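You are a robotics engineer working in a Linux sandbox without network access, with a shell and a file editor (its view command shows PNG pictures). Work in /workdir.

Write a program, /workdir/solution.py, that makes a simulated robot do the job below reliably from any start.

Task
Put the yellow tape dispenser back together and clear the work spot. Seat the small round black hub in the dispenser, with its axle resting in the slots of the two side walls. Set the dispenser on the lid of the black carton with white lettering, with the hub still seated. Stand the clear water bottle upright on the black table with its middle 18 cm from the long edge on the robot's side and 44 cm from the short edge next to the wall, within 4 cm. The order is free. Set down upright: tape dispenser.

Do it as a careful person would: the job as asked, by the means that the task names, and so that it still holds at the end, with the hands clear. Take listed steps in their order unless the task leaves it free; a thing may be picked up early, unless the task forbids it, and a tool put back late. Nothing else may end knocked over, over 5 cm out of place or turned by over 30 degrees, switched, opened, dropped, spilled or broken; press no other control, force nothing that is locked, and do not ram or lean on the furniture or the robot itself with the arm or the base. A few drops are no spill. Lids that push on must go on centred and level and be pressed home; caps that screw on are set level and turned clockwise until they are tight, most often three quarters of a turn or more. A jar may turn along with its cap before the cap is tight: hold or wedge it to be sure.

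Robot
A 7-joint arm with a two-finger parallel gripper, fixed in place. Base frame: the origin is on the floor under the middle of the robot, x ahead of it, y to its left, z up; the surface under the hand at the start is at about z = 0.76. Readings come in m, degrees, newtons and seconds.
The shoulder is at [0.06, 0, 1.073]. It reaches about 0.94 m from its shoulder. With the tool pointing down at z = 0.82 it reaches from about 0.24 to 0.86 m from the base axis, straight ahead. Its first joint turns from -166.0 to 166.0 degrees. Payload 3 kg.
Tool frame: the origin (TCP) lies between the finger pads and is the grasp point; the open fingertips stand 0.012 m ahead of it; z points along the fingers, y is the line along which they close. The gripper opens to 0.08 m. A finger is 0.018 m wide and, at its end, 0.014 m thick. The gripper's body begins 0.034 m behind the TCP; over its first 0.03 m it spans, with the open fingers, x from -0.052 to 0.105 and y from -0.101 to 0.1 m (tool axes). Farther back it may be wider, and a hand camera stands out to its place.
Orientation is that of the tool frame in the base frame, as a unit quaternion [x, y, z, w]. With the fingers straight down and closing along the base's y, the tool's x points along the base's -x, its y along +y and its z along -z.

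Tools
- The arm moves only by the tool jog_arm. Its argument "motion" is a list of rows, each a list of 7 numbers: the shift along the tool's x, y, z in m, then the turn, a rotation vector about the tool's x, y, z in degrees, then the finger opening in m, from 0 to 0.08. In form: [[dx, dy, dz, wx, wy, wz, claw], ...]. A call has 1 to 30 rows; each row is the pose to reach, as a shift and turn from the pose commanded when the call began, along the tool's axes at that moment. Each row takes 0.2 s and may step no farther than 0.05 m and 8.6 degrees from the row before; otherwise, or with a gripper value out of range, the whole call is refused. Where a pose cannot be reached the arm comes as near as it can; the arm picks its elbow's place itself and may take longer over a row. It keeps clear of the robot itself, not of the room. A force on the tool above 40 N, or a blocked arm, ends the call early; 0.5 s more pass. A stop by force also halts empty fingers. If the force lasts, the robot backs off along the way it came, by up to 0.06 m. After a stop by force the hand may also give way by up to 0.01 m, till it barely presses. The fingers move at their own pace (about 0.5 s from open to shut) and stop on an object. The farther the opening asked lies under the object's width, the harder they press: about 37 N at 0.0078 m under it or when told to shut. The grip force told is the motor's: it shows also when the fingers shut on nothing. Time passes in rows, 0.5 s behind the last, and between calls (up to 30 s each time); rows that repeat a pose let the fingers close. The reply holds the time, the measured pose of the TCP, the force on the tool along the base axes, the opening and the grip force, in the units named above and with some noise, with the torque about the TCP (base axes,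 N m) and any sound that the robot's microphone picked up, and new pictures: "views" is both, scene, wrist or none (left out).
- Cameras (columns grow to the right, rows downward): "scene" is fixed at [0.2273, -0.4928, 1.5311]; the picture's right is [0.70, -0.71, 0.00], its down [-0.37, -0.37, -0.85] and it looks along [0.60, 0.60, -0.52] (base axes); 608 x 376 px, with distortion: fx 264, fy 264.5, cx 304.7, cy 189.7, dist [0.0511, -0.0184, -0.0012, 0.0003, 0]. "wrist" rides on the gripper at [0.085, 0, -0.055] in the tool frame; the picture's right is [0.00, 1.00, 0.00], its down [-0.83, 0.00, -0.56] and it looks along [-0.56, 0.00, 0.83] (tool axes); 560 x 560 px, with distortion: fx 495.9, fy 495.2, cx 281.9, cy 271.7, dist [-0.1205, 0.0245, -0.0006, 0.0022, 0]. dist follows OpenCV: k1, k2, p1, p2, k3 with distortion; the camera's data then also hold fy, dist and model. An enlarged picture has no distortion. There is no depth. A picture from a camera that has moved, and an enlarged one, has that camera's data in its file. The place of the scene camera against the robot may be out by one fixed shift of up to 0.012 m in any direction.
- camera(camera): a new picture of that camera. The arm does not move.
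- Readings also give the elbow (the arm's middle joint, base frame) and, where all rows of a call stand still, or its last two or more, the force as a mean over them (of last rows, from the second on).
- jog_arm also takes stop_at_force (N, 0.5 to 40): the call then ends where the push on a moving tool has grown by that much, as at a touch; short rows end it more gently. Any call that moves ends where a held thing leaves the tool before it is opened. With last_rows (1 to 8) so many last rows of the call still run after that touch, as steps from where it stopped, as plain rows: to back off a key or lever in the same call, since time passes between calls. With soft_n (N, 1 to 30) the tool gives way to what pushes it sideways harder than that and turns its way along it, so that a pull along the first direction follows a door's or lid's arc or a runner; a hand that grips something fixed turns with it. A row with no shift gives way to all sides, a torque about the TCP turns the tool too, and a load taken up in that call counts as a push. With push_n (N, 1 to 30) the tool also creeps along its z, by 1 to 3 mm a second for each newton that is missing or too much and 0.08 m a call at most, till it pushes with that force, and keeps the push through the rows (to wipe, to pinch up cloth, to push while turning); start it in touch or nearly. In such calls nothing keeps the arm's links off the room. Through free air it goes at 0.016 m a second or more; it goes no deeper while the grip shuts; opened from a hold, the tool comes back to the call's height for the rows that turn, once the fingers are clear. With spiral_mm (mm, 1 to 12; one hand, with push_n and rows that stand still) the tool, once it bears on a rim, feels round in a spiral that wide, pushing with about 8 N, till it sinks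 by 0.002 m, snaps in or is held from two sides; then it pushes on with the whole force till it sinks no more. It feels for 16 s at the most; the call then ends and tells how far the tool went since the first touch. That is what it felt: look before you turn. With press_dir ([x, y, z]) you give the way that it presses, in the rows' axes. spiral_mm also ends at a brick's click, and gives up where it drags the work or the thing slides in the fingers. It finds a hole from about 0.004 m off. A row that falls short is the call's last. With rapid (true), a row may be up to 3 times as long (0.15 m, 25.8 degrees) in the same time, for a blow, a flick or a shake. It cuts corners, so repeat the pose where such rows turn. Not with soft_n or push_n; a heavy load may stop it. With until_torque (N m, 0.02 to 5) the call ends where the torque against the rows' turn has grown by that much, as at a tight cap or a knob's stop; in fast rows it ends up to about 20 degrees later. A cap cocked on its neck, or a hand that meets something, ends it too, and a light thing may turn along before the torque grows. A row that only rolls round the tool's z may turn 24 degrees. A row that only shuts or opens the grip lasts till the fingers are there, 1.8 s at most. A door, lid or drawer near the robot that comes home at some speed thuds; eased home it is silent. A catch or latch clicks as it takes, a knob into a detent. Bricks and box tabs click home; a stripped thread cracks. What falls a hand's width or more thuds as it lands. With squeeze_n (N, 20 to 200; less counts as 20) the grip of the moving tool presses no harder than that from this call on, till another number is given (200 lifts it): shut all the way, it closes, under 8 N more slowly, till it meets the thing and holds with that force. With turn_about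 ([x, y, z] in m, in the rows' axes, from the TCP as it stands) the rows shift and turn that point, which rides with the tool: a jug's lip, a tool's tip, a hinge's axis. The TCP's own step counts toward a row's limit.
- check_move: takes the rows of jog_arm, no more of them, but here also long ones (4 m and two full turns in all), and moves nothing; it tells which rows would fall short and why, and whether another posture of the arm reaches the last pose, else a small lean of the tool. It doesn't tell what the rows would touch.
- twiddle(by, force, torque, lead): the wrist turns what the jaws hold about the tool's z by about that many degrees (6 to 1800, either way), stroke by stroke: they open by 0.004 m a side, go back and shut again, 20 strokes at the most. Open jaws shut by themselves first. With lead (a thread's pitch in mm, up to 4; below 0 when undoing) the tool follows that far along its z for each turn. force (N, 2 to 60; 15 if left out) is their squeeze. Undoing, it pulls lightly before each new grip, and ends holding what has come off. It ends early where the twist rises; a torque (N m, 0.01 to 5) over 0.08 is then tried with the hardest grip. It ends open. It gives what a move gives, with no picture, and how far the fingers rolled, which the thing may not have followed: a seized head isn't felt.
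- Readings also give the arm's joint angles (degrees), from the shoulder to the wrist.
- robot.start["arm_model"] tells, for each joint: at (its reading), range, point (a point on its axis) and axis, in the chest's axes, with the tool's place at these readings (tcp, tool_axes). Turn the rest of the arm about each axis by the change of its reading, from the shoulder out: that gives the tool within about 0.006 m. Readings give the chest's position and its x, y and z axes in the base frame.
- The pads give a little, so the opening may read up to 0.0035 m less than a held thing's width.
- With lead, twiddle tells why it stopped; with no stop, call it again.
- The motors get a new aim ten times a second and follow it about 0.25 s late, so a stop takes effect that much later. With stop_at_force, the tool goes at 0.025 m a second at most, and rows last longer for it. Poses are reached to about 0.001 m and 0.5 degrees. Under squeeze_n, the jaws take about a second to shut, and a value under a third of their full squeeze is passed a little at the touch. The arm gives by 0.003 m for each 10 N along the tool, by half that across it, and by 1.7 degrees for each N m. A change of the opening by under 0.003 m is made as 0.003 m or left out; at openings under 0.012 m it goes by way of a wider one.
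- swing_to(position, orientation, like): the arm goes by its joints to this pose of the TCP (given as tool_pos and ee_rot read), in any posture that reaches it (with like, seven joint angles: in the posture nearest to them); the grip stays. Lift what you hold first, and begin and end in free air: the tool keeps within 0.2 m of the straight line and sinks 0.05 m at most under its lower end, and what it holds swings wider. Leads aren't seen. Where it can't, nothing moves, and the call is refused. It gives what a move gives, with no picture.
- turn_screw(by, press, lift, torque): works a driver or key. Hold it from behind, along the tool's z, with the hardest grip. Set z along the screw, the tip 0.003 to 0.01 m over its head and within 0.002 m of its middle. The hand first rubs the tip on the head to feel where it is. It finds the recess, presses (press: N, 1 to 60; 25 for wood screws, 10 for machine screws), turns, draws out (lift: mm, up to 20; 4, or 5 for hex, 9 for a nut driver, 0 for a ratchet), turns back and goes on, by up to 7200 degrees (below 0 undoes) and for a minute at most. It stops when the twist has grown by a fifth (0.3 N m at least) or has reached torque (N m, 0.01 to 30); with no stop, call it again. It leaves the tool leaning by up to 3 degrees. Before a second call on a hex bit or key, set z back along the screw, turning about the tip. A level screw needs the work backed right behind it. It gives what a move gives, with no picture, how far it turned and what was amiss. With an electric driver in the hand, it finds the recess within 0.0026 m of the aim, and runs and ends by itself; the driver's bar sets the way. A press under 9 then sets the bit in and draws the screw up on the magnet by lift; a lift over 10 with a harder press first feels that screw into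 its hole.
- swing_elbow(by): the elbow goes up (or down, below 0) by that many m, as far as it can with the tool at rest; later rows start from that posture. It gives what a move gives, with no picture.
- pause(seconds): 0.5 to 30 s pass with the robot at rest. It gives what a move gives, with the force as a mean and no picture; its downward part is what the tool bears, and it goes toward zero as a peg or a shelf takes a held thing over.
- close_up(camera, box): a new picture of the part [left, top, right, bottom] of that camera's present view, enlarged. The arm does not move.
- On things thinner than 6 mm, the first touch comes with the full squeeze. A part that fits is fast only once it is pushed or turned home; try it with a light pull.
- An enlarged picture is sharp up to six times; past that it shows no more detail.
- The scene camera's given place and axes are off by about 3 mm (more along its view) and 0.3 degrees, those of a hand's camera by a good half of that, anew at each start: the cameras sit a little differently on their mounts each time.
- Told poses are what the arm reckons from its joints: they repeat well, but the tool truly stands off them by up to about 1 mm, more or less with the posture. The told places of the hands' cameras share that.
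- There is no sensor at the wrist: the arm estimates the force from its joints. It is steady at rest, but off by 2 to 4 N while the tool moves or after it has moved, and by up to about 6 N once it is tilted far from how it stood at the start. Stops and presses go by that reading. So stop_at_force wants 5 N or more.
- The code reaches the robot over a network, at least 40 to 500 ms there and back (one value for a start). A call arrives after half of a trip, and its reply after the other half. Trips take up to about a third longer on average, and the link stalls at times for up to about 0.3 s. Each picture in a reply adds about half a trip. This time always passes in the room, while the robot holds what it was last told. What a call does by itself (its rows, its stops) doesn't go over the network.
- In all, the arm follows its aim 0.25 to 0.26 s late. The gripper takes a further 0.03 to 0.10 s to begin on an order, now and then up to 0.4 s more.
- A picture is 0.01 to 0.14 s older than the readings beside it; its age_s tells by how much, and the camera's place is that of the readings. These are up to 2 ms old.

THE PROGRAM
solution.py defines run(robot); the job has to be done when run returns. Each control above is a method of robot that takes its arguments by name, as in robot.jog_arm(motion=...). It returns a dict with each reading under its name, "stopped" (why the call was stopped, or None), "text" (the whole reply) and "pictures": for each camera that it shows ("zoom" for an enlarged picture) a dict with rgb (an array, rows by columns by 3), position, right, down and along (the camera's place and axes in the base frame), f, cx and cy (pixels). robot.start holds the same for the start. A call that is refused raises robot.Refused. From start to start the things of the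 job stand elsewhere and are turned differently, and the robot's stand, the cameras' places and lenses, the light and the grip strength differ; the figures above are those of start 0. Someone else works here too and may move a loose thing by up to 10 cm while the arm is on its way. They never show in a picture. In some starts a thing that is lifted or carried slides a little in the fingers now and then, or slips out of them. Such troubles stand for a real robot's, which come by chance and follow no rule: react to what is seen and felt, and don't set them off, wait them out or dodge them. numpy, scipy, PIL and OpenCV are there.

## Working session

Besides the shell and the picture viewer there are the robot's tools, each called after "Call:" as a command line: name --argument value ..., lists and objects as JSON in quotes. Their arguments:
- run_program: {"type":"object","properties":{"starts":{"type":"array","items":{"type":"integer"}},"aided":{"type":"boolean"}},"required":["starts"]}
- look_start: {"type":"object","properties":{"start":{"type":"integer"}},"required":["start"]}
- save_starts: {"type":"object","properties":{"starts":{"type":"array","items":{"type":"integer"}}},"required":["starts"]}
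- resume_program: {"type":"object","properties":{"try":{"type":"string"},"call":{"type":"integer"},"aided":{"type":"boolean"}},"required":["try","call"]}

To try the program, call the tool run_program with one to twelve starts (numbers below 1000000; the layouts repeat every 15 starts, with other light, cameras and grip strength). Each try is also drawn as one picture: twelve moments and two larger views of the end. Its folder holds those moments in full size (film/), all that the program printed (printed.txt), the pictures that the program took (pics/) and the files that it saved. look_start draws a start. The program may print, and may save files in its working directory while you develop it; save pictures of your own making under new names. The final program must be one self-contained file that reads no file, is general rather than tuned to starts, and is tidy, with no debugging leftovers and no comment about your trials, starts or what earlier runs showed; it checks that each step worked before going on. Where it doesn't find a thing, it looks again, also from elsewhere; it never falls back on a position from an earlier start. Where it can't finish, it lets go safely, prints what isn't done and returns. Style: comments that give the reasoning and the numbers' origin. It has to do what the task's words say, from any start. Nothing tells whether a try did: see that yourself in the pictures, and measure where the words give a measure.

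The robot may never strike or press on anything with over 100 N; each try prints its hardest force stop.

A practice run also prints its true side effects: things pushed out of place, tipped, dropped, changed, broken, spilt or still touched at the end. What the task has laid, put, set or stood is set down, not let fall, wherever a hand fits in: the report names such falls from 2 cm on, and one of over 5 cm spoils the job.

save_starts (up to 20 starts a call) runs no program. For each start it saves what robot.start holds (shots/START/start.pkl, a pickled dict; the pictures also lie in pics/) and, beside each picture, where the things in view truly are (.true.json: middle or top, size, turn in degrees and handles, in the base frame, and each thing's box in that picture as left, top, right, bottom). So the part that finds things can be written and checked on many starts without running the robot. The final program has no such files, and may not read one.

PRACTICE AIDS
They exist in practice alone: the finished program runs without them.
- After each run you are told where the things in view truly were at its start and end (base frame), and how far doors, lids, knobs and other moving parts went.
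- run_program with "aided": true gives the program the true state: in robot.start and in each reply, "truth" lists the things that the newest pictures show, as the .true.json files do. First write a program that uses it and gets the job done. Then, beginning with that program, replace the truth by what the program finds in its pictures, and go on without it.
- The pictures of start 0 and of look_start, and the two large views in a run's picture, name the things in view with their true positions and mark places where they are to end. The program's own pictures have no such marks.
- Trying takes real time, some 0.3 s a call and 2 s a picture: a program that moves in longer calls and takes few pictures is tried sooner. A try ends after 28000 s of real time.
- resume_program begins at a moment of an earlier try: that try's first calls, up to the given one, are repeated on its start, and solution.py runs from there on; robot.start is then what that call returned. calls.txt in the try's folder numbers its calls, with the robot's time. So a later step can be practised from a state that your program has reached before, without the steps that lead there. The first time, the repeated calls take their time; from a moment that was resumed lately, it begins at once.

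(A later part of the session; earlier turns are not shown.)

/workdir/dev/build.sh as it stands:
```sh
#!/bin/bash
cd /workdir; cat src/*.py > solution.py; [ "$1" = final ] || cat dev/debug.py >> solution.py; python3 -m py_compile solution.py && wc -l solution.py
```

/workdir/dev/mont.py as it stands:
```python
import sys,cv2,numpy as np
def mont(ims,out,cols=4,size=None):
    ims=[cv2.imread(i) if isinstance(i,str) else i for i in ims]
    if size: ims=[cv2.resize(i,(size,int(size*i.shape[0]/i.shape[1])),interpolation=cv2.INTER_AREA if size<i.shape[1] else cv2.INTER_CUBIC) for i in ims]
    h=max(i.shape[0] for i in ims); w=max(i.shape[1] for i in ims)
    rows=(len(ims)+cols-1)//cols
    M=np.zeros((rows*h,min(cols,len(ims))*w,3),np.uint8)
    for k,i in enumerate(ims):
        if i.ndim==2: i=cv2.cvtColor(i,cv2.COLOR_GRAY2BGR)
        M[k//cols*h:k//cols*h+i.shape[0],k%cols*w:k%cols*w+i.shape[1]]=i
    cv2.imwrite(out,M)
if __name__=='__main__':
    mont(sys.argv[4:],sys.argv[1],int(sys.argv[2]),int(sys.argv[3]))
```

```bash
cd /workdir; cat src/20_vision.py
```

```text
# ---------------------------------------------------------------- pictures

# The colour measures are ratios or wide margins, so the light's cast does not matter.
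CHANNELS = {
    "light": lambda r, g, b: (r + g + b) / 3,
    "grey": lambda r, g, b: np.log((r + g + b) / 3 + 8),
    "yellow": lambda r, g, b: np.clip(np.minimum(r, g) - 1.2 * b, 0, None),
    "pure yellow": lambda r, g, b: (np.minimum(r / 0.8, g / 0.6) - 2 * b) / (np.maximum(r / 0.8, g / 0.6) + 25),
    "purple": lambda r, g, b: np.clip(100 * np.log((np.minimum(r, b) + 8) / (np.maximum(g, 0.6 * r) + 8)), 0, 40),
    "red": lambda r, g, b: np.log((r + 8) / (np.maximum(g, b) + 8)),
    "bluish": lambda r, g, b: np.log((b + 8) / ((r + g) / 2 + 8)),
    "coloured": lambda r, g, b: np.log((np.max([r, g, b], 0) + 8) / (np.min([r, g, b], 0) + 8)),
}
# Corners of a finger, from its pad outward and from the tip back to the gripper's body.
FINGER = MM * np.array([(x, y, z) for x in (-12, 12) for y, z in ((-1, 14), (17, 14), (-1, -34), (34, -34))])


class Picture:
    """A picture of the hand camera, with the parts that the fingers cover marked as hidden."""

    def __init__(self, data, tool, gap, mount_error):
        self.rgb = np.asarray(data["rgb"], np.float32)
        self.tool = tool
        self.camera = Pose(data["position"], np.c_[data["right"], data["down"], data["along"]])
        self.f = data["f"]
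        self.lens = np.array([[self.f, 0, data["cx"]], [0, data.get("fy", self.f), data["cy"]], [0, 0, 1]])
        self.distortion = np.array(data.get("dist", np.zeros(5)), float)
        self.channels = {}
        self.correct(mount_error)
        self.hidden = np.pad(np.zeros(np.subtract(self.rgb.shape[:2], 4), np.uint8), 2, constant_values=1)
        for side in (1, -1):
            self.paint(self.hidden, tool((FINGER + gap / 2 * Y) * [1, side, 1]))

    def correct(self, mount_error):
        """Moves the camera by a twist given in the tool's axes."""
        self.camera = self.camera.twisted((mount_error.reshape(2, 3) @ self.tool.axes.T).ravel())
        self.eye = self.camera.at

    def channel(self, name, blur=0.8):
        if (name, blur) not in self.channels:
            self.channels[name, blur] = CHANNELS[name](*cv2.split(cv2.GaussianBlur(self.rgb, (0, 0), blur)))
        return self.channels[name, blur]

    def pixels(self, points):
        local = self.camera.local(points)
        # The lens model holds only near the field of view; points beyond are kept outside the picture.
        x, y = np.moveaxis(np.clip(local[..., :2] / np.maximum(local[..., 2:], 1e-4), -0.9, 0.9), -1, 0)
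        k1, k2, p1, p2, k3 = self.distortion
        r = x * x + y * y
        radial = 1 + r * (k1 + r * (k2 + r * k3))
        bent = np.stack([x * radial + 2 * p1 * x * y + p2 * (r + 2 * x * x),
                         y * radial + 2 * p2 * x * y + p1 * (r + 2 * y * y)], -1)
        return bent * np.diag(self.lens)[:2] + self.lens[:2, 2]

    def rays(self, pixels):
        flat = cv2.undistortPoints(np.reshape(pixels, (-1, 1, 2)).astype(float), self.lens, self.distortion)
        return unit(np.insert(flat.reshape(np.shape(pixels)), 2, 1, -1) @ self.camera.axes.T)

    def on_plane(self, pixels, height):
        rays = self.rays(pixels)
        return self.eye + rays * (height - self.eye[2]) / np.minimum(rays[..., 2:], -0.05)

    def sample(self, image, points):
        """The image's values at these points in the room, and whether they are in view."""
        where = np.moveaxis(self.pixels(points)[..., ::-1], -1, 0)
        return map_coordinates(image, where, order=1), map_coordinates(self.hidden, where, order=0, cval=1) == 0

    def paint(self, mask, corners):
        """Fills the outline of a convex body into a mask of any resolution."""
        pixels = self.pixels(corners) * len(mask) / len(self.rgb)
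        cv2.fillConvexPoly(mask, cv2.convexHull((16 * pixels).astype(np.int32)), 1, shift=4)

    def blobs(self, mask, least):
        """Pixel lists of a mask's connected parts, the largest first."""
        _, labels, stats, _ = cv2.connectedComponentsWithStats((mask & (self.hidden == 0)).astype(np.uint8))
        areas = stats[1:, cv2.CC_STAT_AREA]
        return [np.argwhere(labels == k + 1)[:, ::-1] for k in np.argsort(-areas)[:25] if areas[k] >= least]

    def edges(self, model, points, normals, reach):
        """For each model point: the way along its normal to the strongest edge within reach,
        whether there is such an edge, and whether the point is in view."""
        steps = np.linspace(-1, 1, 25)[:, None] * (reach + 2.5 * self.pixel_size(points))
        profile, seen = self.sample(self.channel(model.channel), points + steps[..., None] * normals)
        slope = signed(profile[:-4] - profile[4:], model.falls) / (profile.mean(0) + 8)
        peak, each = slope.argmax(0), np.arange(len(points))
        inner = np.clip(peak, 1, len(slope) - 2)
        before, at, after = (slope[inner + k, each] for k in (-1, 0, 1))
        fraction = 0.5 * (before - after) / np.minimum(before - 2 * at + after, -1e-6)
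        way = steps[inner + 2, each] + np.clip(fraction, -1, 1) * (steps[1] - steps[0])
        seen = seen.all(0)
        return way, seen & (peak == inner) & (at > model.contrast), seen

    def pixel_size(self, points):
        return np.linalg.norm(points - self.eye, axis=-1) / self.f


def signed(drop, falls):
    """An edge's strength, given whether its channel is to fall (1), rise (-1) or do either (0)."""
    return np.where(falls == 0, np.abs(drop), falls * drop)


def outline(model, pose, picture):
    points, normals = model.edges(pose.local(picture.eye))
    return pose(points), normals @ pose.axes.T


def slack(xy=0.0, z=0.0, tilt=0.0, yaw=0.0):
    """How far a fit may stray from its first guess (metres and degrees, one sigma, base axes)."""
    return np.r_[xy, xy, z, np.radians([tilt, tilt, yaw])] + 1e-6


def fit(model, guess, pictures, loose, reaches, mount_loose=slack()):
    """Draws the model's outline onto the edges in the pictures (Gauss-Newton, with a search that
    narrows through the reaches, in mm). Gives the pose, the share of the outline in view that lies
    on an edge, and the error of the camera's mount, as far as that was left loose."""
    pose, mount = guess, np.zeros(6)
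    stiffness = 1 / np.r_[loose, mount_loose] ** 2
    for reach in reaches:
        normal_matrix, pull = np.diag(stiffness), -stiffness * np.r_[guess.twist_to(pose), mount]
        hits = in_view = 0
        for picture in pictures:
            points, normals = outline(model, pose, picture)
            way, found, seen = picture.edges(model, points, normals, reach * MM)
            noise = 0.3 * MM + picture.pixel_size(points)
            weight = found / (noise ** 2 + (way * noise / (noise + reach * MM / 4)) ** 2 * 4)
            rows = np.c_[normals, np.cross(points - pose.at, normals), -normals @ picture.tool.axes,
                         -np.cross(points - picture.eye, normals) @ picture.tool.axes]
            normal_matrix += rows.T @ (rows * weight[:, None])
            pull += rows.T @ (weight * way)
            hits, in_view = hits + (found & (np.abs(way) < 1.3 * noise)).sum(), in_view + seen.sum()
        step = np.linalg.solve(normal_matrix, pull)
        pose, mount = pose.twisted(step[:6]), mount + step[6:]
        for picture in pictures:
            picture.correct(step[6:])
    return pose, hits / max(in_view, 30), mount


def best_of(fits, least_share):
    """The pose of the fit with the largest share, or None if none has enough."""
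    pose, share, *_ = max(fits, key=lambda result: result[1], default=(None, 0))
    return pose if share > least_share else None


def line_edges(corners, eye, spacing):
    """Points along straight edges (pairs of corners), with their normals across the line of sight."""
    counts = np.maximum(1, np.linalg.norm(corners[:, 1] - corners[:, 0], axis=1) // spacing).astype(int)
    share = np.concatenate([(np.arange(n) + 0.5) / n for n in counts])[:, None]
    start, end = np.repeat(corners, counts, 0).swapaxes(0, 1)
    return start + share * (end - start), unit(np.cross(start - eye, end - eye))


def hull_edges(corners, eye, spacing):
    """The same for the outline of a convex body, with the normals pointing outward."""
    seen = (corners - eye) @ axes_from(corners.mean(0) - eye, np.array([0.3, 0.5, 0.8]))
    hull = cv2.convexHull(np.float32(seen[:, :2] / seen[:, 2:]), clockwise=True, returnPoints=False)
    return line_edges(corners[np.c_[hull, np.roll(hull, -1)]], eye, spacing)


# ---------------------------------------------------------------- the dispenser

def mirrored(points):
    return MM * np.array([(u, side * v, z) for u, v, z in points for side in (1, -1)])


class Dispenser:
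    """Frame: origin under the middle of the base, x toward the cutter, z up. The shape was
    measured from outlines in many views: convex parts, each the hull of balls of 3 mm radius."""
    channel, falls, contrast = "yellow", 1, 0.2
    ROUNDING = 3 * MM
    WALL = MM * np.array([(u, side, z) for u, v, z in (
        (-95.3, 23.5, 57.8), (-88.5, 29.2, 69.4), (-81.6, 28.6, 75.6), (-69.4, 26.3, 81.7),
        (-54.9, 24.8, 84.1), (-35.7, 25.0, 82.2), (-14.8, 24.7, 79.0), (4.7, 24.9, 74.5),
        (25.6, 26.3, 67.8), (-86.9, 32.1, 56.9)) for side in (v, 18)])
    PARTS = [
        WALL, WALL * [1, -1, 1],
        mirrored([(-103.7, 27.2, 5.7), (-96.6, 35.2, 5.1), (-91.6, 37.9, 5.4), (96.7, 37.9, 5.2),
                  (100.9, 35.5, 5.0)]),                                                      # foot
        mirrored([(-100.8, 25.0, 8.7), (-94.0, 31.9, 8.0), (-87.8, 34.5, 7.9), (97.4, 36.9, 8.7),
                  (100.1, 35.9, 7.6), (98.7, 28.3, 48.0), (-94.7, 25.5, 59.4), (-88.0, 31.4, 59.5),
                  (56.8, 28.4, 56.4), (25.3, 25.7, 67.8)]),                                  # body
        mirrored([(65.1, 27.4, 57.4), (96.0, 27.6, 50.3), (82.3, 16.7, 96.6), (93.9, 17.2, 93.9)]),
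        mirrored([(83.8, 18.7, 95.6), (98.6, 19.3, 95.9), (86.0, 19.5, 102.1), (98.4, 19.4, 102.0)]),
    ]
    FOOT = mirrored([(-104, 41, 0), (104, 41, 0)])
    MIDDLE = 45 * MM * Z
    SEAT = MM * np.array([-33.4, 0, 72.5])      # middle of the hub with its axle down in the slots

    @classmethod
    def edges(cls, eye):
        sides = [hull_edges(part, eye, 3 * MM) for part in cls.PARTS]
        points, normals = (np.vstack(column) for column in zip(*sides))
        # A point is on the outline of the whole if it lies inside no part's cone of sight.
        outer = np.all([((points - eye) @ faces.T).max(1) > -1e-6 for _, faces in sides], 0)
        return (points + cls.ROUNDING * normals)[outer], normals[outer]


def match_dispenser(picture, blob, resting):
    """Tries each resting pose on a yellow blob, sliding it until the centroids meet.
    Gives the poses with the overlap of their outlines, the best first."""
    shrink = 4
    in_view = picture.hidden[::shrink, ::shrink] == 0
    target = np.zeros(picture.hidden.shape, np.uint8)
    target[blob[:, 1], blob[:, 0]] = 1
    cv2.drawContours(target, cv2.findContours(target, cv2.RETR_EXTERNAL, cv2.CHAIN_APPROX_SIMPLE)[0], -1, 1, -1)
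    target = (target[::shrink, ::shrink] > 0) & in_view
    matches = []
    for pose in resting:
        middle = pose(Dispenser.MIDDLE)
        aim = picture.on_plane(shrink * np.argwhere(target).mean(0)[::-1], middle[2])
        for _ in range(4):
            pose = pose.shifted(aim - middle)
            drawn = np.zeros(target.shape, np.uint8)
            for part in Dispenser.PARTS:
                picture.paint(drawn, pose(part))
            drawn = (drawn > 0) & in_view
            if not drawn.any():
                break
            middle = picture.on_plane(shrink * np.argwhere(drawn).mean(0)[::-1], middle[2])
        matches.append(((drawn & target).sum() / (drawn | target).sum(), pose))
    return sorted(matches, key=lambda match: -match[0])


def spot_dispenser(pictures, heights):
    """The dispenser's pose on a surface at one of these heights, or None."""
    resting = [Pose(height * Z, turn(Z, yaw)) for height in heights for yaw in range(0, 360, 15)]
    blobs = []
    for picture in pictures:
        # Pale highlights cut through the yellow, so narrow gaps are closed.
        yellow = cv2.morphologyEx(np.uint8(picture.channel("pure yellow") > 0.3), cv2.MORPH_CLOSE, np.ones((17, 17)))
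        blobs += [(picture, blob) for blob in picture.blobs(yellow > 0, 1200)[:2]]
    fits = [fit(Dispenser, guess, [picture], slack(xy=0.03, z=MM, yaw=20), (14, 10, 6, 4, 2, 2))
            for picture, blob in sorted(blobs, key=lambda pair: -len(pair[1]))[:3]
            for overlap, guess in match_dispenser(picture, blob, resting)[:5] if overlap > 0.6]
    return best_of(fits, 0.6)


# ---------------------------------------------------------------- the hub

class Hub:
    """Frame: origin in the middle, z along the axle."""
    RADIUS = 37.5 * MM
    BODY = np.vstack([ring(24) * 40 * MM + side * 15 * MM * Z for side in (1, -1)])
    # Lying, it rests on one end of the axle and on the rim.
    LYING_HEIGHT, LYING_TILT = 21.2 * MM, 12.8


class HubFace:
    """The circles on the face of the hub that is turned to the eye. For each: radius, height, number of
    points, and whether the picture gets darker (1) or lighter (-1) outward or may do either (0).
    Without that last, one circle passes for its neighbour."""
    channel, contrast = "light", 0.03

    def __init__(self, *circles):
        counts = [circle[2] for circle in circles]
        self.radius, self.height, _, self.falls = np.repeat(circles, counts, 0).T
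        self.spokes = np.vstack([ring(count) for count in counts])

    def edges(self, eye):
        side = np.sign(eye[2])
        points = MM * (self.radius[:, None] * self.spokes + side * self.height[:, None] * Z)
        return points, side * unit(np.cross(np.cross(Z, self.spokes), eye - points))


# Both faces show the rim, a boss and the axle's end; only one has an inner ring as well.
HUB_CIRCLES = (36.9, 13.45, 72, 0), (32.95, 13.45, 72, -1), (7.1, 15.05, 24, 0), (2.85, 21.5, 12, 0)
PLAIN_FACE = HubFace(*HUB_CIRCLES)
RINGED_FACE = HubFace(*HUB_CIRCLES, (22.1, 9.45, 48, 1), (19.95, 9.45, 48, -1))


def shifts_within(*spans):
    """Shifts up to these spans (mm) along x, y and z, closer together than the hub's circles."""
    return MM * grid(*(np.arange(-span, span + 0.1, 1.5) for span in spans)).reshape(-1, 3)


def face_fits(face, picture, guesses, shifts, loose):
    """The circles lie too close together for a fit to find them from afar, so each guess is first
    tried at each shift; the best few are then fitted."""
    tried = []
    for guess in guesses:
        points, normals = (column[::2] for column in outline(face, guess, picture))
        grey = picture.channel("grey", max(0.8, round(0.6 * MM / picture.pixel_size(guess.at), 1)))
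        (inner, seen_in), (outer, seen_out) = (picture.sample(grey, points + shifts[:, None] + way * normals)
                                               for way in (-0.8 * MM, 0.8 * MM))
        score = (np.clip(signed(inner - outer, face.falls[::2]), -0.2, 0.2) * seen_in * seen_out).sum(1)
        tried.append((score.max(), guess.shifted(shifts[score.argmax()])))
    tried.sort(key=lambda pair: -pair[0])
    return [fit(face, guess, [picture], loose, (1.5, 1.2, 0.8, 0.6)) for _, guess in tried[:3]]


def match_hub(picture, guesses, shifts, loose, least_share):
    """The hub's pose, or None. The plain face has fewer circles to tell it from other round things,
    so more of them have to fit."""
    return (best_of(face_fits(RINGED_FACE, picture, guesses, shifts, loose), least_share)
            or best_of(face_fits(PLAIN_FACE, picture, guesses, shifts, loose), least_share + 0.1))


def dark_discs(pictures, middle, span):
    """Places on the table, within span of the middle, that are darker over the hub's width than
    all round it; the darkest first."""
    cell = 3 * MM
    ground = grid(*(np.arange(m - span, m + span, cell) for m in middle[:2]), [TABLE_Z + 0.028])[:, :, 0]
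    disc = cv2.getStructuringElement(cv2.MORPH_ELLIPSE, (21, 21)).astype(np.float32)
    around = np.round(ring(8)[:, :2] * 0.055 / cell).astype(int)
    total, count = np.zeros((2, *ground.shape[:2]))
    for picture in pictures:
        grey, seen = picture.sample(picture.channel("grey"), ground)
        colour = picture.sample(picture.channel("coloured"), ground)[0]
        inside, tint, whole = (cv2.filter2D(np.float32(image), -1, disc / disc.sum()) for image in (grey, colour, seen))
        smooth = cv2.blur(np.where(seen, grey, inside), (5, 5))
        # The second darkest side counts, as the hub's shadow or a neighbour may darken one.
        darker = np.sort([np.roll(smooth, step, (0, 1)) for step in around], 0)[1] - inside
        total += np.where(whole > 0.97, np.minimum(darker, 0.6) * (tint < 0.3), 0)
        count += whole > 0.97
    score = np.float32(total / (count + 0.3))
    peaks = (score == cv2.dilate(score, disc.astype(np.uint8))) & (score > 0.08)
    return ground[peaks][np.argsort(-score[peaks])]


def spot_lying_hub(picture, place):
    """The pose of a hub that lies at about this place in a close picture, or None."""
    at = np.r_[place[:2], TABLE_Z + Hub.LYING_HEIGHT]
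    guesses = [Pose(at, turn(heading(a), Hub.LYING_TILT)) for a in range(0, 360, 30)]
    return match_hub(picture, guesses, shifts_within(15, 15, 0), slack(xy=0.01, z=0.3 * MM, tilt=5), 0.6)


def spot_standing_hub(picture, place):
    """The same for a hub that stands on its rim, with a face turned more or less to the camera."""
    at = np.r_[place[:2], TABLE_Z + Hub.RADIUS]
    facing = bearing(picture.eye - at)
    guesses = [Pose(at, axes_from(heading(facing + a), Z)) for a in range(-55, 56, 5)]
    return match_hub(picture, guesses, shifts_within(21, 21, 0), slack(xy=0.01, z=0.5 * MM, tilt=1, yaw=5), 0.7)


def spot_hub_in(picture, dispenser):
    """The pose of a hub between the dispenser's walls, or None. If its axle has missed the slots, it
    rests on the walls' tops, 9 to 18 mm higher."""
    hide_dispenser(picture)
    seated = Pose(dispenser(Dispenser.SEAT), axes_from(dispenser.y, Z))
    on_walls = [seated.shifted(MM * (along * dispenser.x + 13.5 * Z)) for along in range(-30, 31, 12)]
    searches = ([seated], shifts_within(3, 0, 3)), (on_walls, shifts_within(6, 0, 4.5))
    fits = [face_fits(face, picture, guesses, shifts @ dispenser.axes.T, slack(MM, MM, 2, 2))
            for face in (RINGED_FACE, PLAIN_FACE) for guesses, shifts in searches]
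    return best_of(sum(fits, []), 0.6)


def hide_dispenser(picture):
    """Only bright yellow is hidden, with its pale highlights: the hub mirrors the walls in a dim yellow."""
    yellow = cv2.morphologyEx(np.uint8(picture.channel("yellow") > 35), cv2.MORPH_CLOSE, np.ones((13, 13)))
    picture.hidden |= cv2.dilate(yellow, np.ones((3, 3)))


# ---------------------------------------------------------------- the carton

def rectangle(x0, x1, y0, y1):
    corners = MM * np.array([(x0, y0, 0), (x1, y0, 0), (x1, y1, 0), (x0, y1, 0)])
    return np.stack([corners, np.roll(corners, -1, 0)], 1)


class Lid:
    """Frame: origin in the middle of the carton's lid, x from the lettering to the printed cake.
    The lid is black but for the lettering, the cake's two tiers and a white strip along one edge."""
    channel, falls, contrast = "light", 0, 0.08
    HALF = np.array([0.145, 0.1375])
    CAKE_MIDDLE, CAKE_AREA = 56 * MM * X, 8900 * MM ** 2
    LINES = np.vstack([rectangle(-145, 145, -137.5, 137.5), rectangle(-145, 145, -137.5, -118)[2:3],
                       rectangle(35, 93, -55, 55)[::2], rectangle(0, 35, -36, 36)[[0, 2, 3]],
                       rectangle(93, 99, -77, 77)[1:2]])
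    # Points that are bright (1) or dark (0): the tiers, the strip, and the black beside each.
    PATCHES = [(MM * grid(x, y, [0]).reshape(-1, 3), value) for x, y, value in (
        ((10, 25), (-25, 0, 25), 1), ((45, 65, 85), (-45, 0, 45), 1), (range(-120, 121, 40), (-128,), 1),
        ((-15, 15), (-90, -55, 55, 90), 0), ((50, 75, 120), (-95, 95), 0), (range(-120, 121, 40), (-106, 112), 0))]

    @classmethod
    def edges(cls, eye):
        return line_edges(cls.LINES, eye, 6 * MM)


def lid_guesses(picture):
    """Takes each bright blob for the cake: its size then tells about how far away it is, and the
    rest of the print, tried at each heading, tells whether it is the cake."""
    for level in (120, 170):
        bright = np.float32(picture.channel("light") > level)
        for blob in picture.blobs(cv2.morphologyEx(bright, cv2.MORPH_OPEN, np.ones((7, 7))) > 0, 800):
            shape = picture.on_plane(cv2.convexHull(blob.astype(np.int32))[:, 0], picture.eye[2] - 1)
            moments = cv2.moments(np.float32(shape[:, :2]))
            area = max(moments["m00"], 1e-6)
            to_cake = np.r_[np.array([moments["m10"], moments["m01"]]) / area - picture.eye[:2], -1]
            for scale in (0.94, 0.97, 1, 1.03, 1.06):
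                cake = picture.eye + scale * np.sqrt(Lid.CAKE_AREA / area) * to_cake
                if TABLE_Z < cake[2] < TABLE_Z + 0.45:
                    guesses = [Pose(cake, turn(Z, a)) @ Pose(-Lid.CAKE_MIDDLE) for a in range(0, 360, 4)]
                    agree = 0
                    for patch, value in Lid.PATCHES:
                        got, seen = picture.sample(bright, np.array([guess(patch) for guess in guesses]))
                        agree += np.where(seen, np.abs(got - value) < 0.5, 0.5).mean(1) / len(Lid.PATCHES)
                    if agree.max() > 0.75:
                        yield guesses[np.flatnonzero(agree == agree.max())[(agree == agree.max()).sum() // 2]]


def spot_lid(pictures):
    """The lid's pose, or None."""
    fits = [fit(Lid, guess, [picture], slack(xy=0.03, z=0.03, yaw=8), (12, 10, 8, 5, 3, 2, 2))
            for picture in pictures for guess in lid_guesses(picture)]
    return best_of(fits, 0.7)


# ---------------------------------------------------------------- the bottle

class Bottle:
    """The bottle is clear, so it is known by its purple cap and the purple band on its label.
    Frame: origin in the middle of the cap, z up the bottle."""
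    channel, falls, contrast = "purple", 1, 0.3
    RADIUS, TO_BAND, TO_FOOT = 30 * MM, 143 * MM, 232 * MM
    CAP = np.vstack([ring(40) * 15.4 * MM + side * 6.6 * MM * Z for side in (1, -1)])

    @classmethod
    def edges(cls, eye):
        points, normals = hull_edges(cls.CAP, eye, 2 * MM)
        shown = (eye[2] > 0) | (normals[:, 2] > -0.7)   # from the foot's side, the neck hides the far rim
        return points[shown], normals[shown]


def spot_bottle(pictures):
    """Takes each purple blob for the cap of a standing bottle and, with another blob as the band,
    of a lying one. The cap's size in the picture fits only the true one. Gives the pose, or None."""
    fits = []
    for picture in pictures:
        spots = [blob.mean(0) for blob in picture.blobs(picture.channel("purple") > 17, 80)[:6]]
        low = [picture.on_plane(spot, TABLE_Z + Bottle.RADIUS) for spot in spots]
        guesses = [Pose(picture.on_plane(spot, TABLE_Z + Bottle.TO_FOOT)) for spot in spots]
        guesses += [Pose(cap, axes_from(cap - band, Z)) for cap in low for band in low
                    if abs(np.linalg.norm(cap - band) - Bottle.TO_BAND) < 0.03]
        fits += [fit(Bottle, guess, [picture], slack(xy=5 * MM, z=0.5 * MM), (3, 2, 1)) for guess in guesses]
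    return best_of(fits, 0.7)


# ---------------------------------------------------------------- bucket and table

BUCKET_RADIUS, BUCKET_RIM, BUCKET_TOP = 0.145, TABLE_Z + 0.265, TABLE_Z + 0.30
CELL = 4 * MM
GROUND = grid(np.arange(-0.3, 1.2, CELL), np.arange(-1.1, 1.1, CELL), [TABLE_Z])[:, :, 0]


def steps_in(pictures, name, height, least):
    """Lays one channel of the pictures onto a level plane. Gives the points where it steps by more
    than least from cell to cell, and the way in which it rises. Edges at other heights fall
    apart between the pictures, edges at this height add up."""
    points, rises = [], []
    for picture in pictures:
        values, seen = picture.sample(picture.channel(name), GROUND + (height - TABLE_Z) * Z)
        slope = np.stack(np.gradient(np.where(seen, values, np.nan)), -1)
        steep = np.linalg.norm(slope, axis=-1) > least
        points.append(GROUND[steep][:, :2])
        rises.append(unit(slope[steep]))
    return np.vstack(points), np.vstack(rises)


def spot_bucket(pictures):
    """The middle of the red bucket: the point that its rim's edges face from a radius away."""
    points, rises = steps_in(pictures, "red", BUCKET_RIM, 0.3)
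    bins = [np.r_[line, np.inf] - CELL / 2 for line in (GROUND[:, 0, 0], GROUND[0, :, 1])]
    votes = cv2.GaussianBlur(np.histogram2d(*(points + BUCKET_RADIUS * rises).T, bins)[0], (0, 0), 3)
    return GROUND[np.unravel_index(votes.argmax(), votes.shape)] if votes.max() > 1.5 else None


def spot_near_edge(pictures):
    """The table is a shade bluer than floor and walls. Of all pairs of lines a table's width apart,
    its long edges are the one where that shade sets in and ends. Gives a frame on the near edge,
    with x across the table."""
    points, rises = steps_in(pictures, "bluish", TABLE_Z, 0.02)
    best, width = (0, None), round(TABLE_WIDTH / CELL)
    for degrees in np.arange(-90, 90, 0.4):
        across = heading(degrees)[:2]
        along = rises @ across
        votes = np.bincount(np.clip(points @ across / CELL + 0.5, 0, 400).astype(int),
                            np.sign(along) * (np.abs(along) > 0.9), 401)
        votes = np.convolve(votes, (0.5, 1, 0.5), "same")
        score = votes[25:150] - np.convolve(votes, (1, 1, 1), "same")[25 + width:150 + width] / 3
        if score.max() > best[0]:
            best = score.max(), Pose(TABLE_Z * Z + (25 + score.argmax()) * CELL * heading(degrees), turn(Z, degrees))
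    return best[1] if best[0] > 300 else None


def spot_wall_end(pictures, edge):
    """Follows a band just inside the near edge to where the dark table gives way to the bright,
    warm wall. Gives the y of that end in the edge's frame, or None."""
    ys = np.arange(-1.2, 1.2, 2 * MM)
    band = edge(grid(np.arange(0.01, 0.07, 0.005), ys, [0])[:, :, 0])
    best = (3, None)
    for side in (1, -1):
        votes = 0
        for picture in pictures:
            (inner, seen_in), (outer, seen_out) = (
                picture.sample(picture.channel("bluish"), band + way * side * 6 * MM * edge.y) for way in (-1, 1))
            dark, bright = (picture.sample(picture.channel("grey"), band + way * side * 6 * MM * edge.y)[0]
                            for way in (-1, 1))
            plain = picture.sample(picture.channel("red"), band + side * 6 * MM * edge.y)[0] < 0.35
            votes = votes + (seen_in & seen_out & plain & (inner - outer > 0.1) & (bright - dark > 0.15)).sum(0)
        votes = np.convolve(votes * (side * ys > 0), np.ones(5) / 5, "same")
        if votes.max() > best[0]:
            best = votes.max(), ys[votes > 0.9 * votes.max()].mean()
    return best[1]


def bare_ground(pictures):
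    """For each cell of GROUND, how far it is to anything that lies on the table. A cell is bare if
    some picture shows it grey and even; things hide other cells from each side, but always their own."""
    bare = np.zeros(GROUND.shape[:2], bool)
    for picture in pictures:
        grey = picture.channel("grey")
        even = np.abs(grey - np.log(cv2.medianBlur(np.uint8(picture.rgb.mean(2)), 21) + 8.0)) < 0.25
        plain = even & (picture.channel("coloured") < 0.35) & (grey < np.log(190))
        value, seen = picture.sample(cv2.erode(np.float32(plain), np.ones((5, 5))), GROUND)
        bare |= seen & (value > 0.5)
    return cv2.distanceTransform(bare.astype(np.uint8), cv2.DIST_L2, 5) * CELL
```

```bash
cd /workdir; p=runs/047_start121/pics; python3 dev/mont.py v/a121.png 4 420 $p/0{81,83,91,93}_wrist.png $p/1{12,31,35,38,42,46,50,53}_wrist.png
```

```text
(no output)
```

View /workdir/v/a121.png

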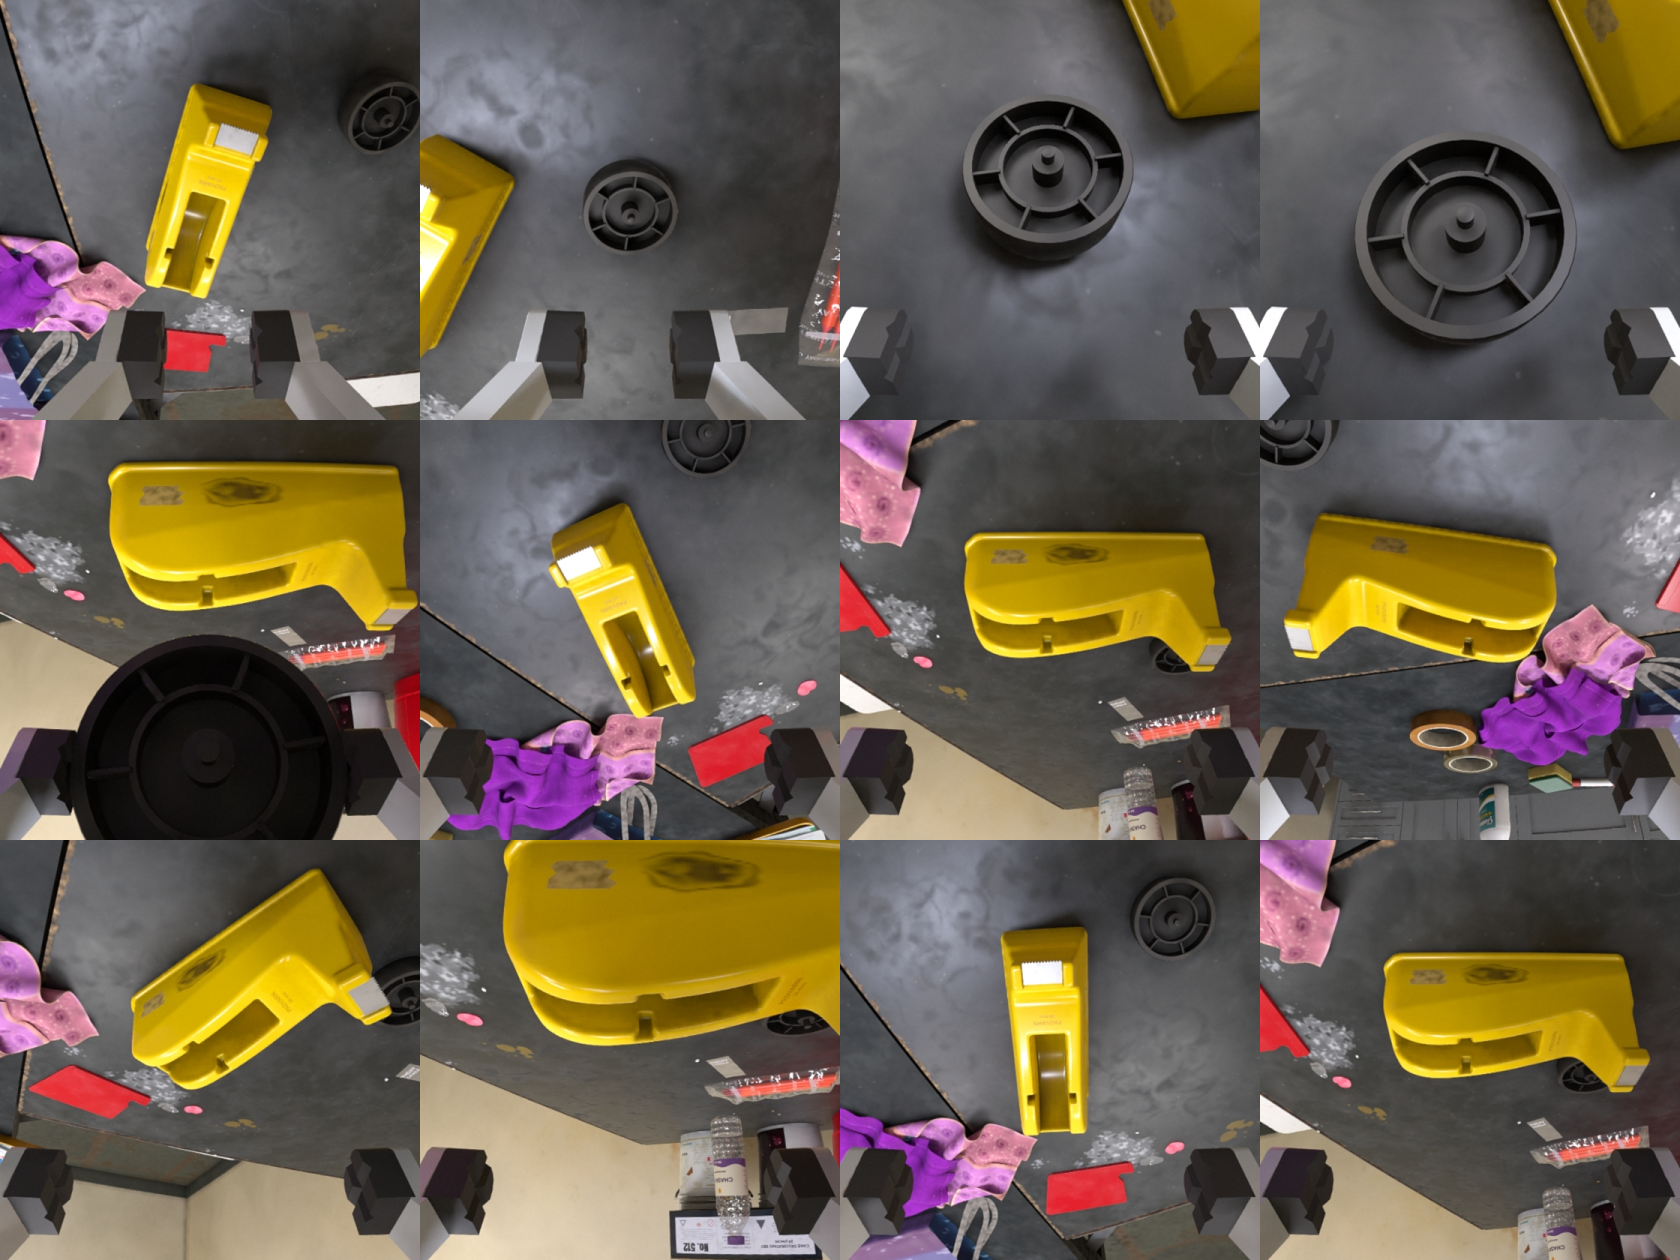

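```bash
cd /workdir; p=runs/047_start121/pics; python3 dev/mont.py v/a121b.png 3 560 $p/1{57,60,65,68,71,74}_wrist.png; cat dev/debug.py; cat dev/mk.sh; cut -c1-100 runs/047_start124/calls.txt | sed -n 100,140p; ls runs/047_start124/pics | grep png | tr '\n' ' '
```

```text
# ======== dev only ========
import time as _t, traceback as _tb
np.set_printoptions(suppress=True,linewidth=200)
_CAP=650; _TRUTH={}; _CLK=[0]; _N=[0]
def _s(x):
    if isinstance(x,Pose): return f'{(x.at*1000).round(1)} az{bearing(x.x):.1f} zt{angle(x.z,Z):.1f}@{bearing(x.z):.0f}'
    if isinstance(x,np.ndarray): return str((x*1000).round(1))
    if isinstance(x,float): return f'{x:.3f}'
    if isinstance(x,tuple): return '('+', '.join(_s(y) for y in x)+')'
    return str(x)[:40]
_LOG=open('log.txt','w'); _TR=open('trace.txt','w')
def _p(*a): print(f'[{_CLK[0]:6.1f} #{_N[0]}]',*a,file=_LOG,flush=True)
_note=Arm.note
def note(self,reply):
    _CLK[0]=reply.get('clock',0); _N[0]+=reply is not self.robot.start
    for t in reply.get('truth') or []:
        o=_TRUTH.get(t['name']); _TRUTH[t['name']]=t
        c=lambda t: np.array(t.get('centre',t.get('top',[0,0,0])))
        if o and np.linalg.norm(c(o)-c(t))>0.012 and not any(w in t['name'] for w in ('crumb','scrap','seat','cap','fondant','petal')) and not (self.load_width and t['name'] in ('tape hub','tape dispenser','water bottle')): _p('   (moved',t['name'],c(o),'->',c(t),t.get('yaw'),t.get('tilt'),')')
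    print(f"{_N[0]} {_CLK[0]:.1f} p{reply['tool_pos']} r{reply['ee_rot']} q{np.round(reply['joint angles']).astype(int).tolist()} gap {reply['finger_gap']} {reply['grasp_force']} F{reply['ft_force']} T{reply['ft_torque']}",file=_TR,flush=True)
    if reply.get('stopped'): _p('   stopped:',reply['stopped'][:110],reply['ft_force'],reply['finger_gap'])
    if reply.get('sound'): _p('   sound:',reply['sound'])
    if _N[0]>_CAP: raise SystemExit('call cap')
    return _note(self,reply)
Arm.note=note
def _wrap(cls,name,truth=None,enter=False):
    f=getattr(cls,name)
    def g(self,*a,**k):
        if enter: _p('>',name)
        r=f(self,*a,**k); t=_TRUTH.get(truth); arm=self if cls is Arm else self.arm
        _p(' ',name,_s(r),(f"| true {t.get('centre',t.get('top'))} {t.get('yaw')} {t.get('tilt')}" if t else ''),(f'| q{arm.joints.round().astype(int)} gap {arm.gap} F{arm.force} z {arm.tool.at[2]:.4f}' if cls is Arm else ''))
        return r
    setattr(cls,name,g)
for n,t in dict(find_lid='carton top',find_dispenser='tape dispenser',find_hub='tape hub',find_bottle='water bottle',find_hub_in_dispenser='tape hub',hub_in_hand=None,aim_at_slots='tape dispenser',approach=None).items(): _wrap(Job,n,t)
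for n in ('survey','calibrate','bring_to_work_spot','bring_to_lid','take_hub','seat_hub','move_bottle','recover'): _wrap(Job,n,None,True)
for n in ('feel','clasp'): _wrap(Arm,n)
_sunk=Job.sunk
def sunk(self,last=[0]):
    r=_sunk(self)
    if abs(r-last[0])>0.0015 and r>0.001: _p('   sunk',round(r*1e3,1),'z',self.arm.tool.at.round(3))
    last[0]=r; return r
Job.sunk=sunk
_refit=refit
def refit(model,picture,pose):
    r=_refit(model,picture,pose); _p('  refit',model.__name__,_s(r)); return r
_fit=fit
def fit(model,guess,pictures,loose,reaches,*a):
    r=_fit(model,guess,pictures,loose,reaches,*a); _SH.append(round(float(r[1]),2)); return r
_SH=[]
_p0=_p
def _p(*a):
    if _SH: a=a+(f'shares{_SH[-6:]}',); _SH.clear()
    _p0(*a)
_si=Setback.__init__
def _init(self,*a): _p('!! SETBACK',*a); _si(self,*a)
Setback.__init__=_init
_run=Job.run
def _jobrun(self):
    try: _run(self)
    except BaseException: _p(_tb.format_exc()); raise
    finally: _p('end mount',(self.arm.mount_error[:3]*1e3).round(2),np.degrees(self.arm.mount_error[3:]).round(2),'goal',self.bottle_goal)
Job.run=_jobrun
#!/bin/bash
# dev/mk.sh < snippet : debug build plus an own run()
cd /workdir; cat src/*.py dev/debug.py - > solution.py; python3 -m py_compile solution.py
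100 149.0 s jog_arm
101 150.1 s pause
102 151.5 s jog_arm
103 152.8 s jog_arm
104 153.8 s jog_arm
105 156.0 s swing_to
106 158.2 s swing_to
107 158.9 s jog_arm
108 161.5 s swing_to
109 163.7 s swing_to
110 164.4 s jog_arm
111 166.7 s swing_to
112 168.7 s swing_to
113 169.5 s jog_arm
114 171.2 s jog_arm
115 174.0 s swing_to
116 176.8 s swing_to
117 177.6 s jog_arm
118 178.4 s jog_arm
119 179.4 s jog_arm
120 180.2 s jog_arm
121 181.0 s jog_arm
122 182.1 s pause
123 182.8 s jog_arm
124 183.9 s pause
125 184.7 s jog_arm
126 185.7 s pause
127 186.6 s jog_arm
128 190.0 s jog_arm
129 191.1 s pause
130 193.0 s jog_arm
131 194.1 s pause
132 195.3 s jog_arm
133 196.6 s jog_arm
134 198.3 s jog_arm
135 200.5 s jog_arm
136 201.9 s jog_arm
137 202.8 s jog_arm
138 205.3 s swing_to
139 207.8 s swing_to
140 208.5 s jog_arm
000_scene.png 000_wrist.png 002_wrist.png 004_wrist.png 007_wrist.png 009_wrist.png 012_wrist.png 014_wrist.png 018_wrist.png 021_wrist.png 024_wrist.png 028_wrist.png 030_wrist.png 033_wrist.png 036_wrist.png 038_wrist.png 042_wrist.png 046_wrist.png 052_wrist.png 055_wrist.png 088_wrist.png 090_wrist.png 097_wrist.png 100_wrist.png 118_wrist.png 120_wrist.png 132_wrist.png 135_wrist.png 139_wrist.png 145_wrist.png 147_wrist.png 170_wrist.png 173_wrist.png 175_wrist.png 177_wrist.png 180_wrist.png 182_wrist.png 184_wrist.png 186_wrist.png 188_wrist.png 191_wrist.png 193_wrist.png 195_wrist.png 197_wrist.png 199_wrist.png 202_wrist.png 204_wrist.png 206_wrist.png 208_wrist.png 210_wrist.png 212_wrist.png 215_wrist.png 217_wrist.png 219_wrist.png 221_wrist.png 223_wrist.png 226_wrist.png 228_wrist.png 230_wrist.png 232_wrist.png 234_wrist.png 236_wrist.png 239_wrist.png 241_wrist.png 243_wrist.png 245_wrist.png 247_wrist.png 249_wrist.png 252_wrist.png 254_wrist.png 256_wrist.png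 258_wrist.png 260_wrist.png 262_wrist.png 264_wrist.png 267_wrist.png 269_wrist.png 271_wrist.png 273_wrist.png 275_wrist.png 277_wrist.png 280_wrist.png 282_wrist.png 284_wrist.png 286_wrist.png 288_wrist.png 290_wrist.png 292_wrist.png 294_wrist.png 297_wrist.png 299_wrist.png 301_wrist.png 303_wrist.png 305_wrist.png 307_wrist.png 309_wrist.png 312_wrist.png 314_wrist.png 316_wrist.png 318_wrist.png 320_wrist.png 322_wrist.png 324_wrist.png 326_wrist.png 329_wrist.png 331_wrist.png 333_wrist.png 335_wrist.png 337_wrist.png 339_wrist.png 341_wrist.png 343_wrist.png 348_wrist.png 352_wrist.png 354_wrist.png 382_wrist.png 
```

View /workdir/v/a121b.png

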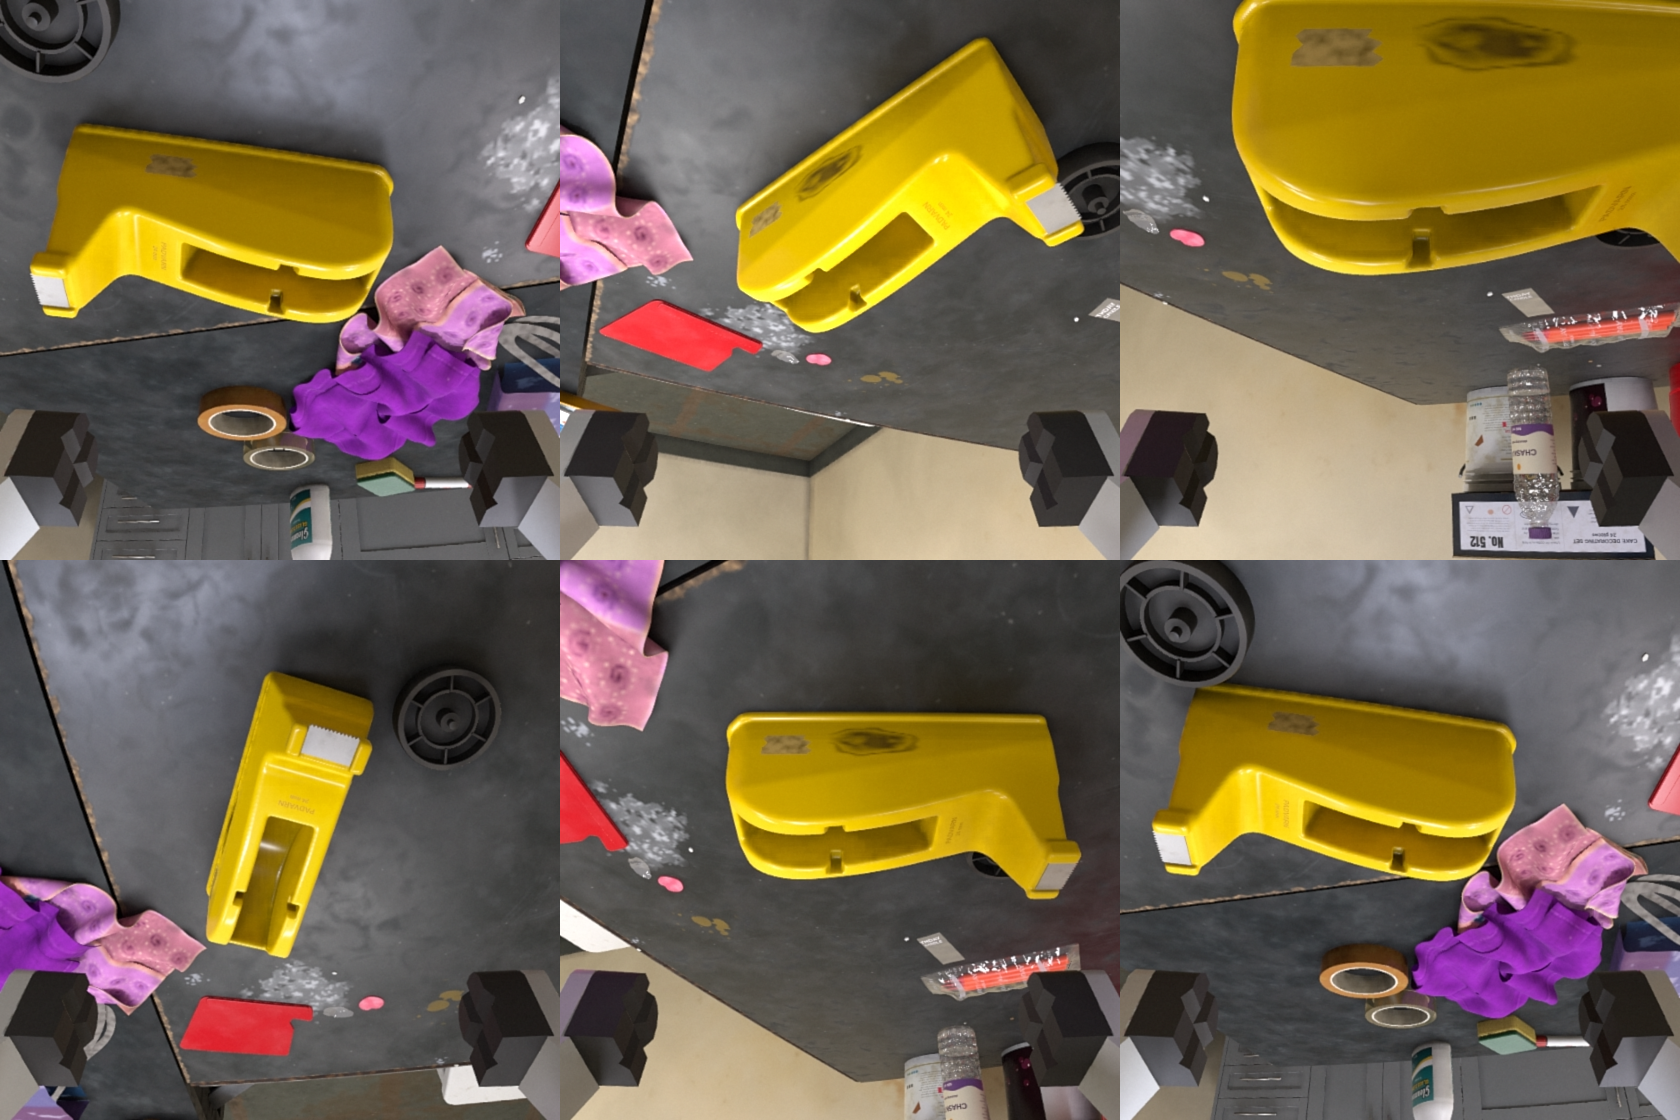

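```bash
cd /workdir; cp solution.py dev/solution_047_final.py; dev/build.sh
```

```text
1689 solution.py
```

Call:
run_program --starts '[121,124,127]' --aided true

```text
start 121: the program ran to its end; ended at 416 s after 251 calls; force stops 0; side effects: none; picture: runs/048_start121/film.png
truly, at the start (base frame, m): tape hub middle [0.565, -0.115, 0.781], turned 120.0 degrees; dispenser hub seat top [0.876, 0.103, 0.796], turned -83.0 degrees; tape dispenser middle [0.842, 0.099, 0.811], turned -83.0 degrees; carton top top [0.719, 0.498, 1.034], turned 90.0 degrees; water bottle middle [0.722, 0.311, 0.878], turned 38.0 degrees; black work table top [0.61, -0.237, 0.76], turned 90.0 degrees
truly, at the end (base frame, m): tape hub middle [0.734, 0.52, 1.107], turned 46.0 degrees; tape dispenser middle [0.709, 0.497, 1.085], turned -45.0 degrees; water bottle middle [0.402, 0.152, 0.878], turned 36.0 degrees; black work table top [0.61, -0.237, 0.76], turned 90.0 degrees; bottle cap middle [0.402, 0.152, 0.991], turned 36.0 degrees; bucket lid middle [0.406, 0.403, 1.038], turned 90.0 degrees
truly, parts that move: carton lid turns from 0 (shut) to 115 (open) degrees: -0 at the start, -0 to -0 on the way, -0 at the end
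Setback: what was held has slipped out of the fingers
Setback: what was held has slipped out of the fingers
Setback: what was held has slipped out of the fingers

start 124: the program ran to its end; ended at 320 s after 217 calls; force stops 0; side effects: none; picture: runs/048_start124/film.png
truly, at the start (base frame, m): tape hub middle [0.615, -0.065, 0.781], turned 120.0 degrees; dispenser hub seat top [0.921, -0.083, 0.796], turned -114.0 degrees; tape dispenser middle [0.891, -0.069, 0.811], turned -114.0 degrees; carton top top [0.769, 0.548, 1.034], turned 90.0 degrees; water bottle middle [0.772, 0.361, 0.878], turned 38.0 degrees; black work table top [0.66, -0.187, 0.76], turned 90.0 degrees
truly, at the end (base frame, m): tape hub middle [0.782, 0.491, 1.107], turned 0.0 degrees; dispenser hub seat top [0.782, 0.491, 1.07], turned -90.0 degrees; tape dispenser middle [0.749, 0.491, 1.085], turned -90.0 degrees; water bottle middle [0.453, 0.2, 0.878], turned 54.0 degrees; black work table top [0.66, -0.187, 0.76], turned 90.0 degrees; bottle cap middle [0.453, 0.2, 0.991], turned 54.0 degrees; bucket lid middle [0.456, 0.453, 1.038], turned 90.0 degrees
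truly, parts that move: carton lid turns from 0 (shut) to 115 (open) degrees: -0 at the start, -0 to -0 on the way, -0 at the end
Setback: what was held has slipped out of the fingers

start 127: the program ran to its end; ended at 329 s after 196 calls; force stops 0; side effects: none; picture: runs/048_start127/film.png
truly, at the start (base frame, m): tape hub middle [0.615, -0.015, 0.781], turned 120.0 degrees; dispenser hub seat top [0.897, 0.226, 0.796], turned -5.0 degrees; tape dispenser middle [0.894, 0.193, 0.811], turned -5.0 degrees; carton top top [0.769, 0.598, 1.034], turned 90.0 degrees; water bottle middle [0.772, 0.411, 0.878], turned 38.0 degrees; black work table top [0.66, -0.137, 0.76], turned 90.0 degrees
truly, at the end (base frame, m): tape hub middle [0.77, 0.539, 1.107], turned 0.0 degrees; dispenser hub seat top [0.77, 0.539, 1.07], turned -90.0 degrees; tape dispenser middle [0.737, 0.539, 1.085], turned -90.0 degrees; water bottle middle [0.452, 0.25, 0.878], turned 38.0 degrees; black work table top [0.66, -0.137, 0.76], turned 90.0 degrees; bottle cap middle [0.452, 0.25, 0.991], turned 38.0 degrees; bucket lid middle [0.456, 0.503, 1.038], turned 90.0 degrees
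truly, parts that move: carton lid turns from 0 (shut) to 115 (open) degrees: -0 at the start, -0 to -0 on the way, -0 at the end
```

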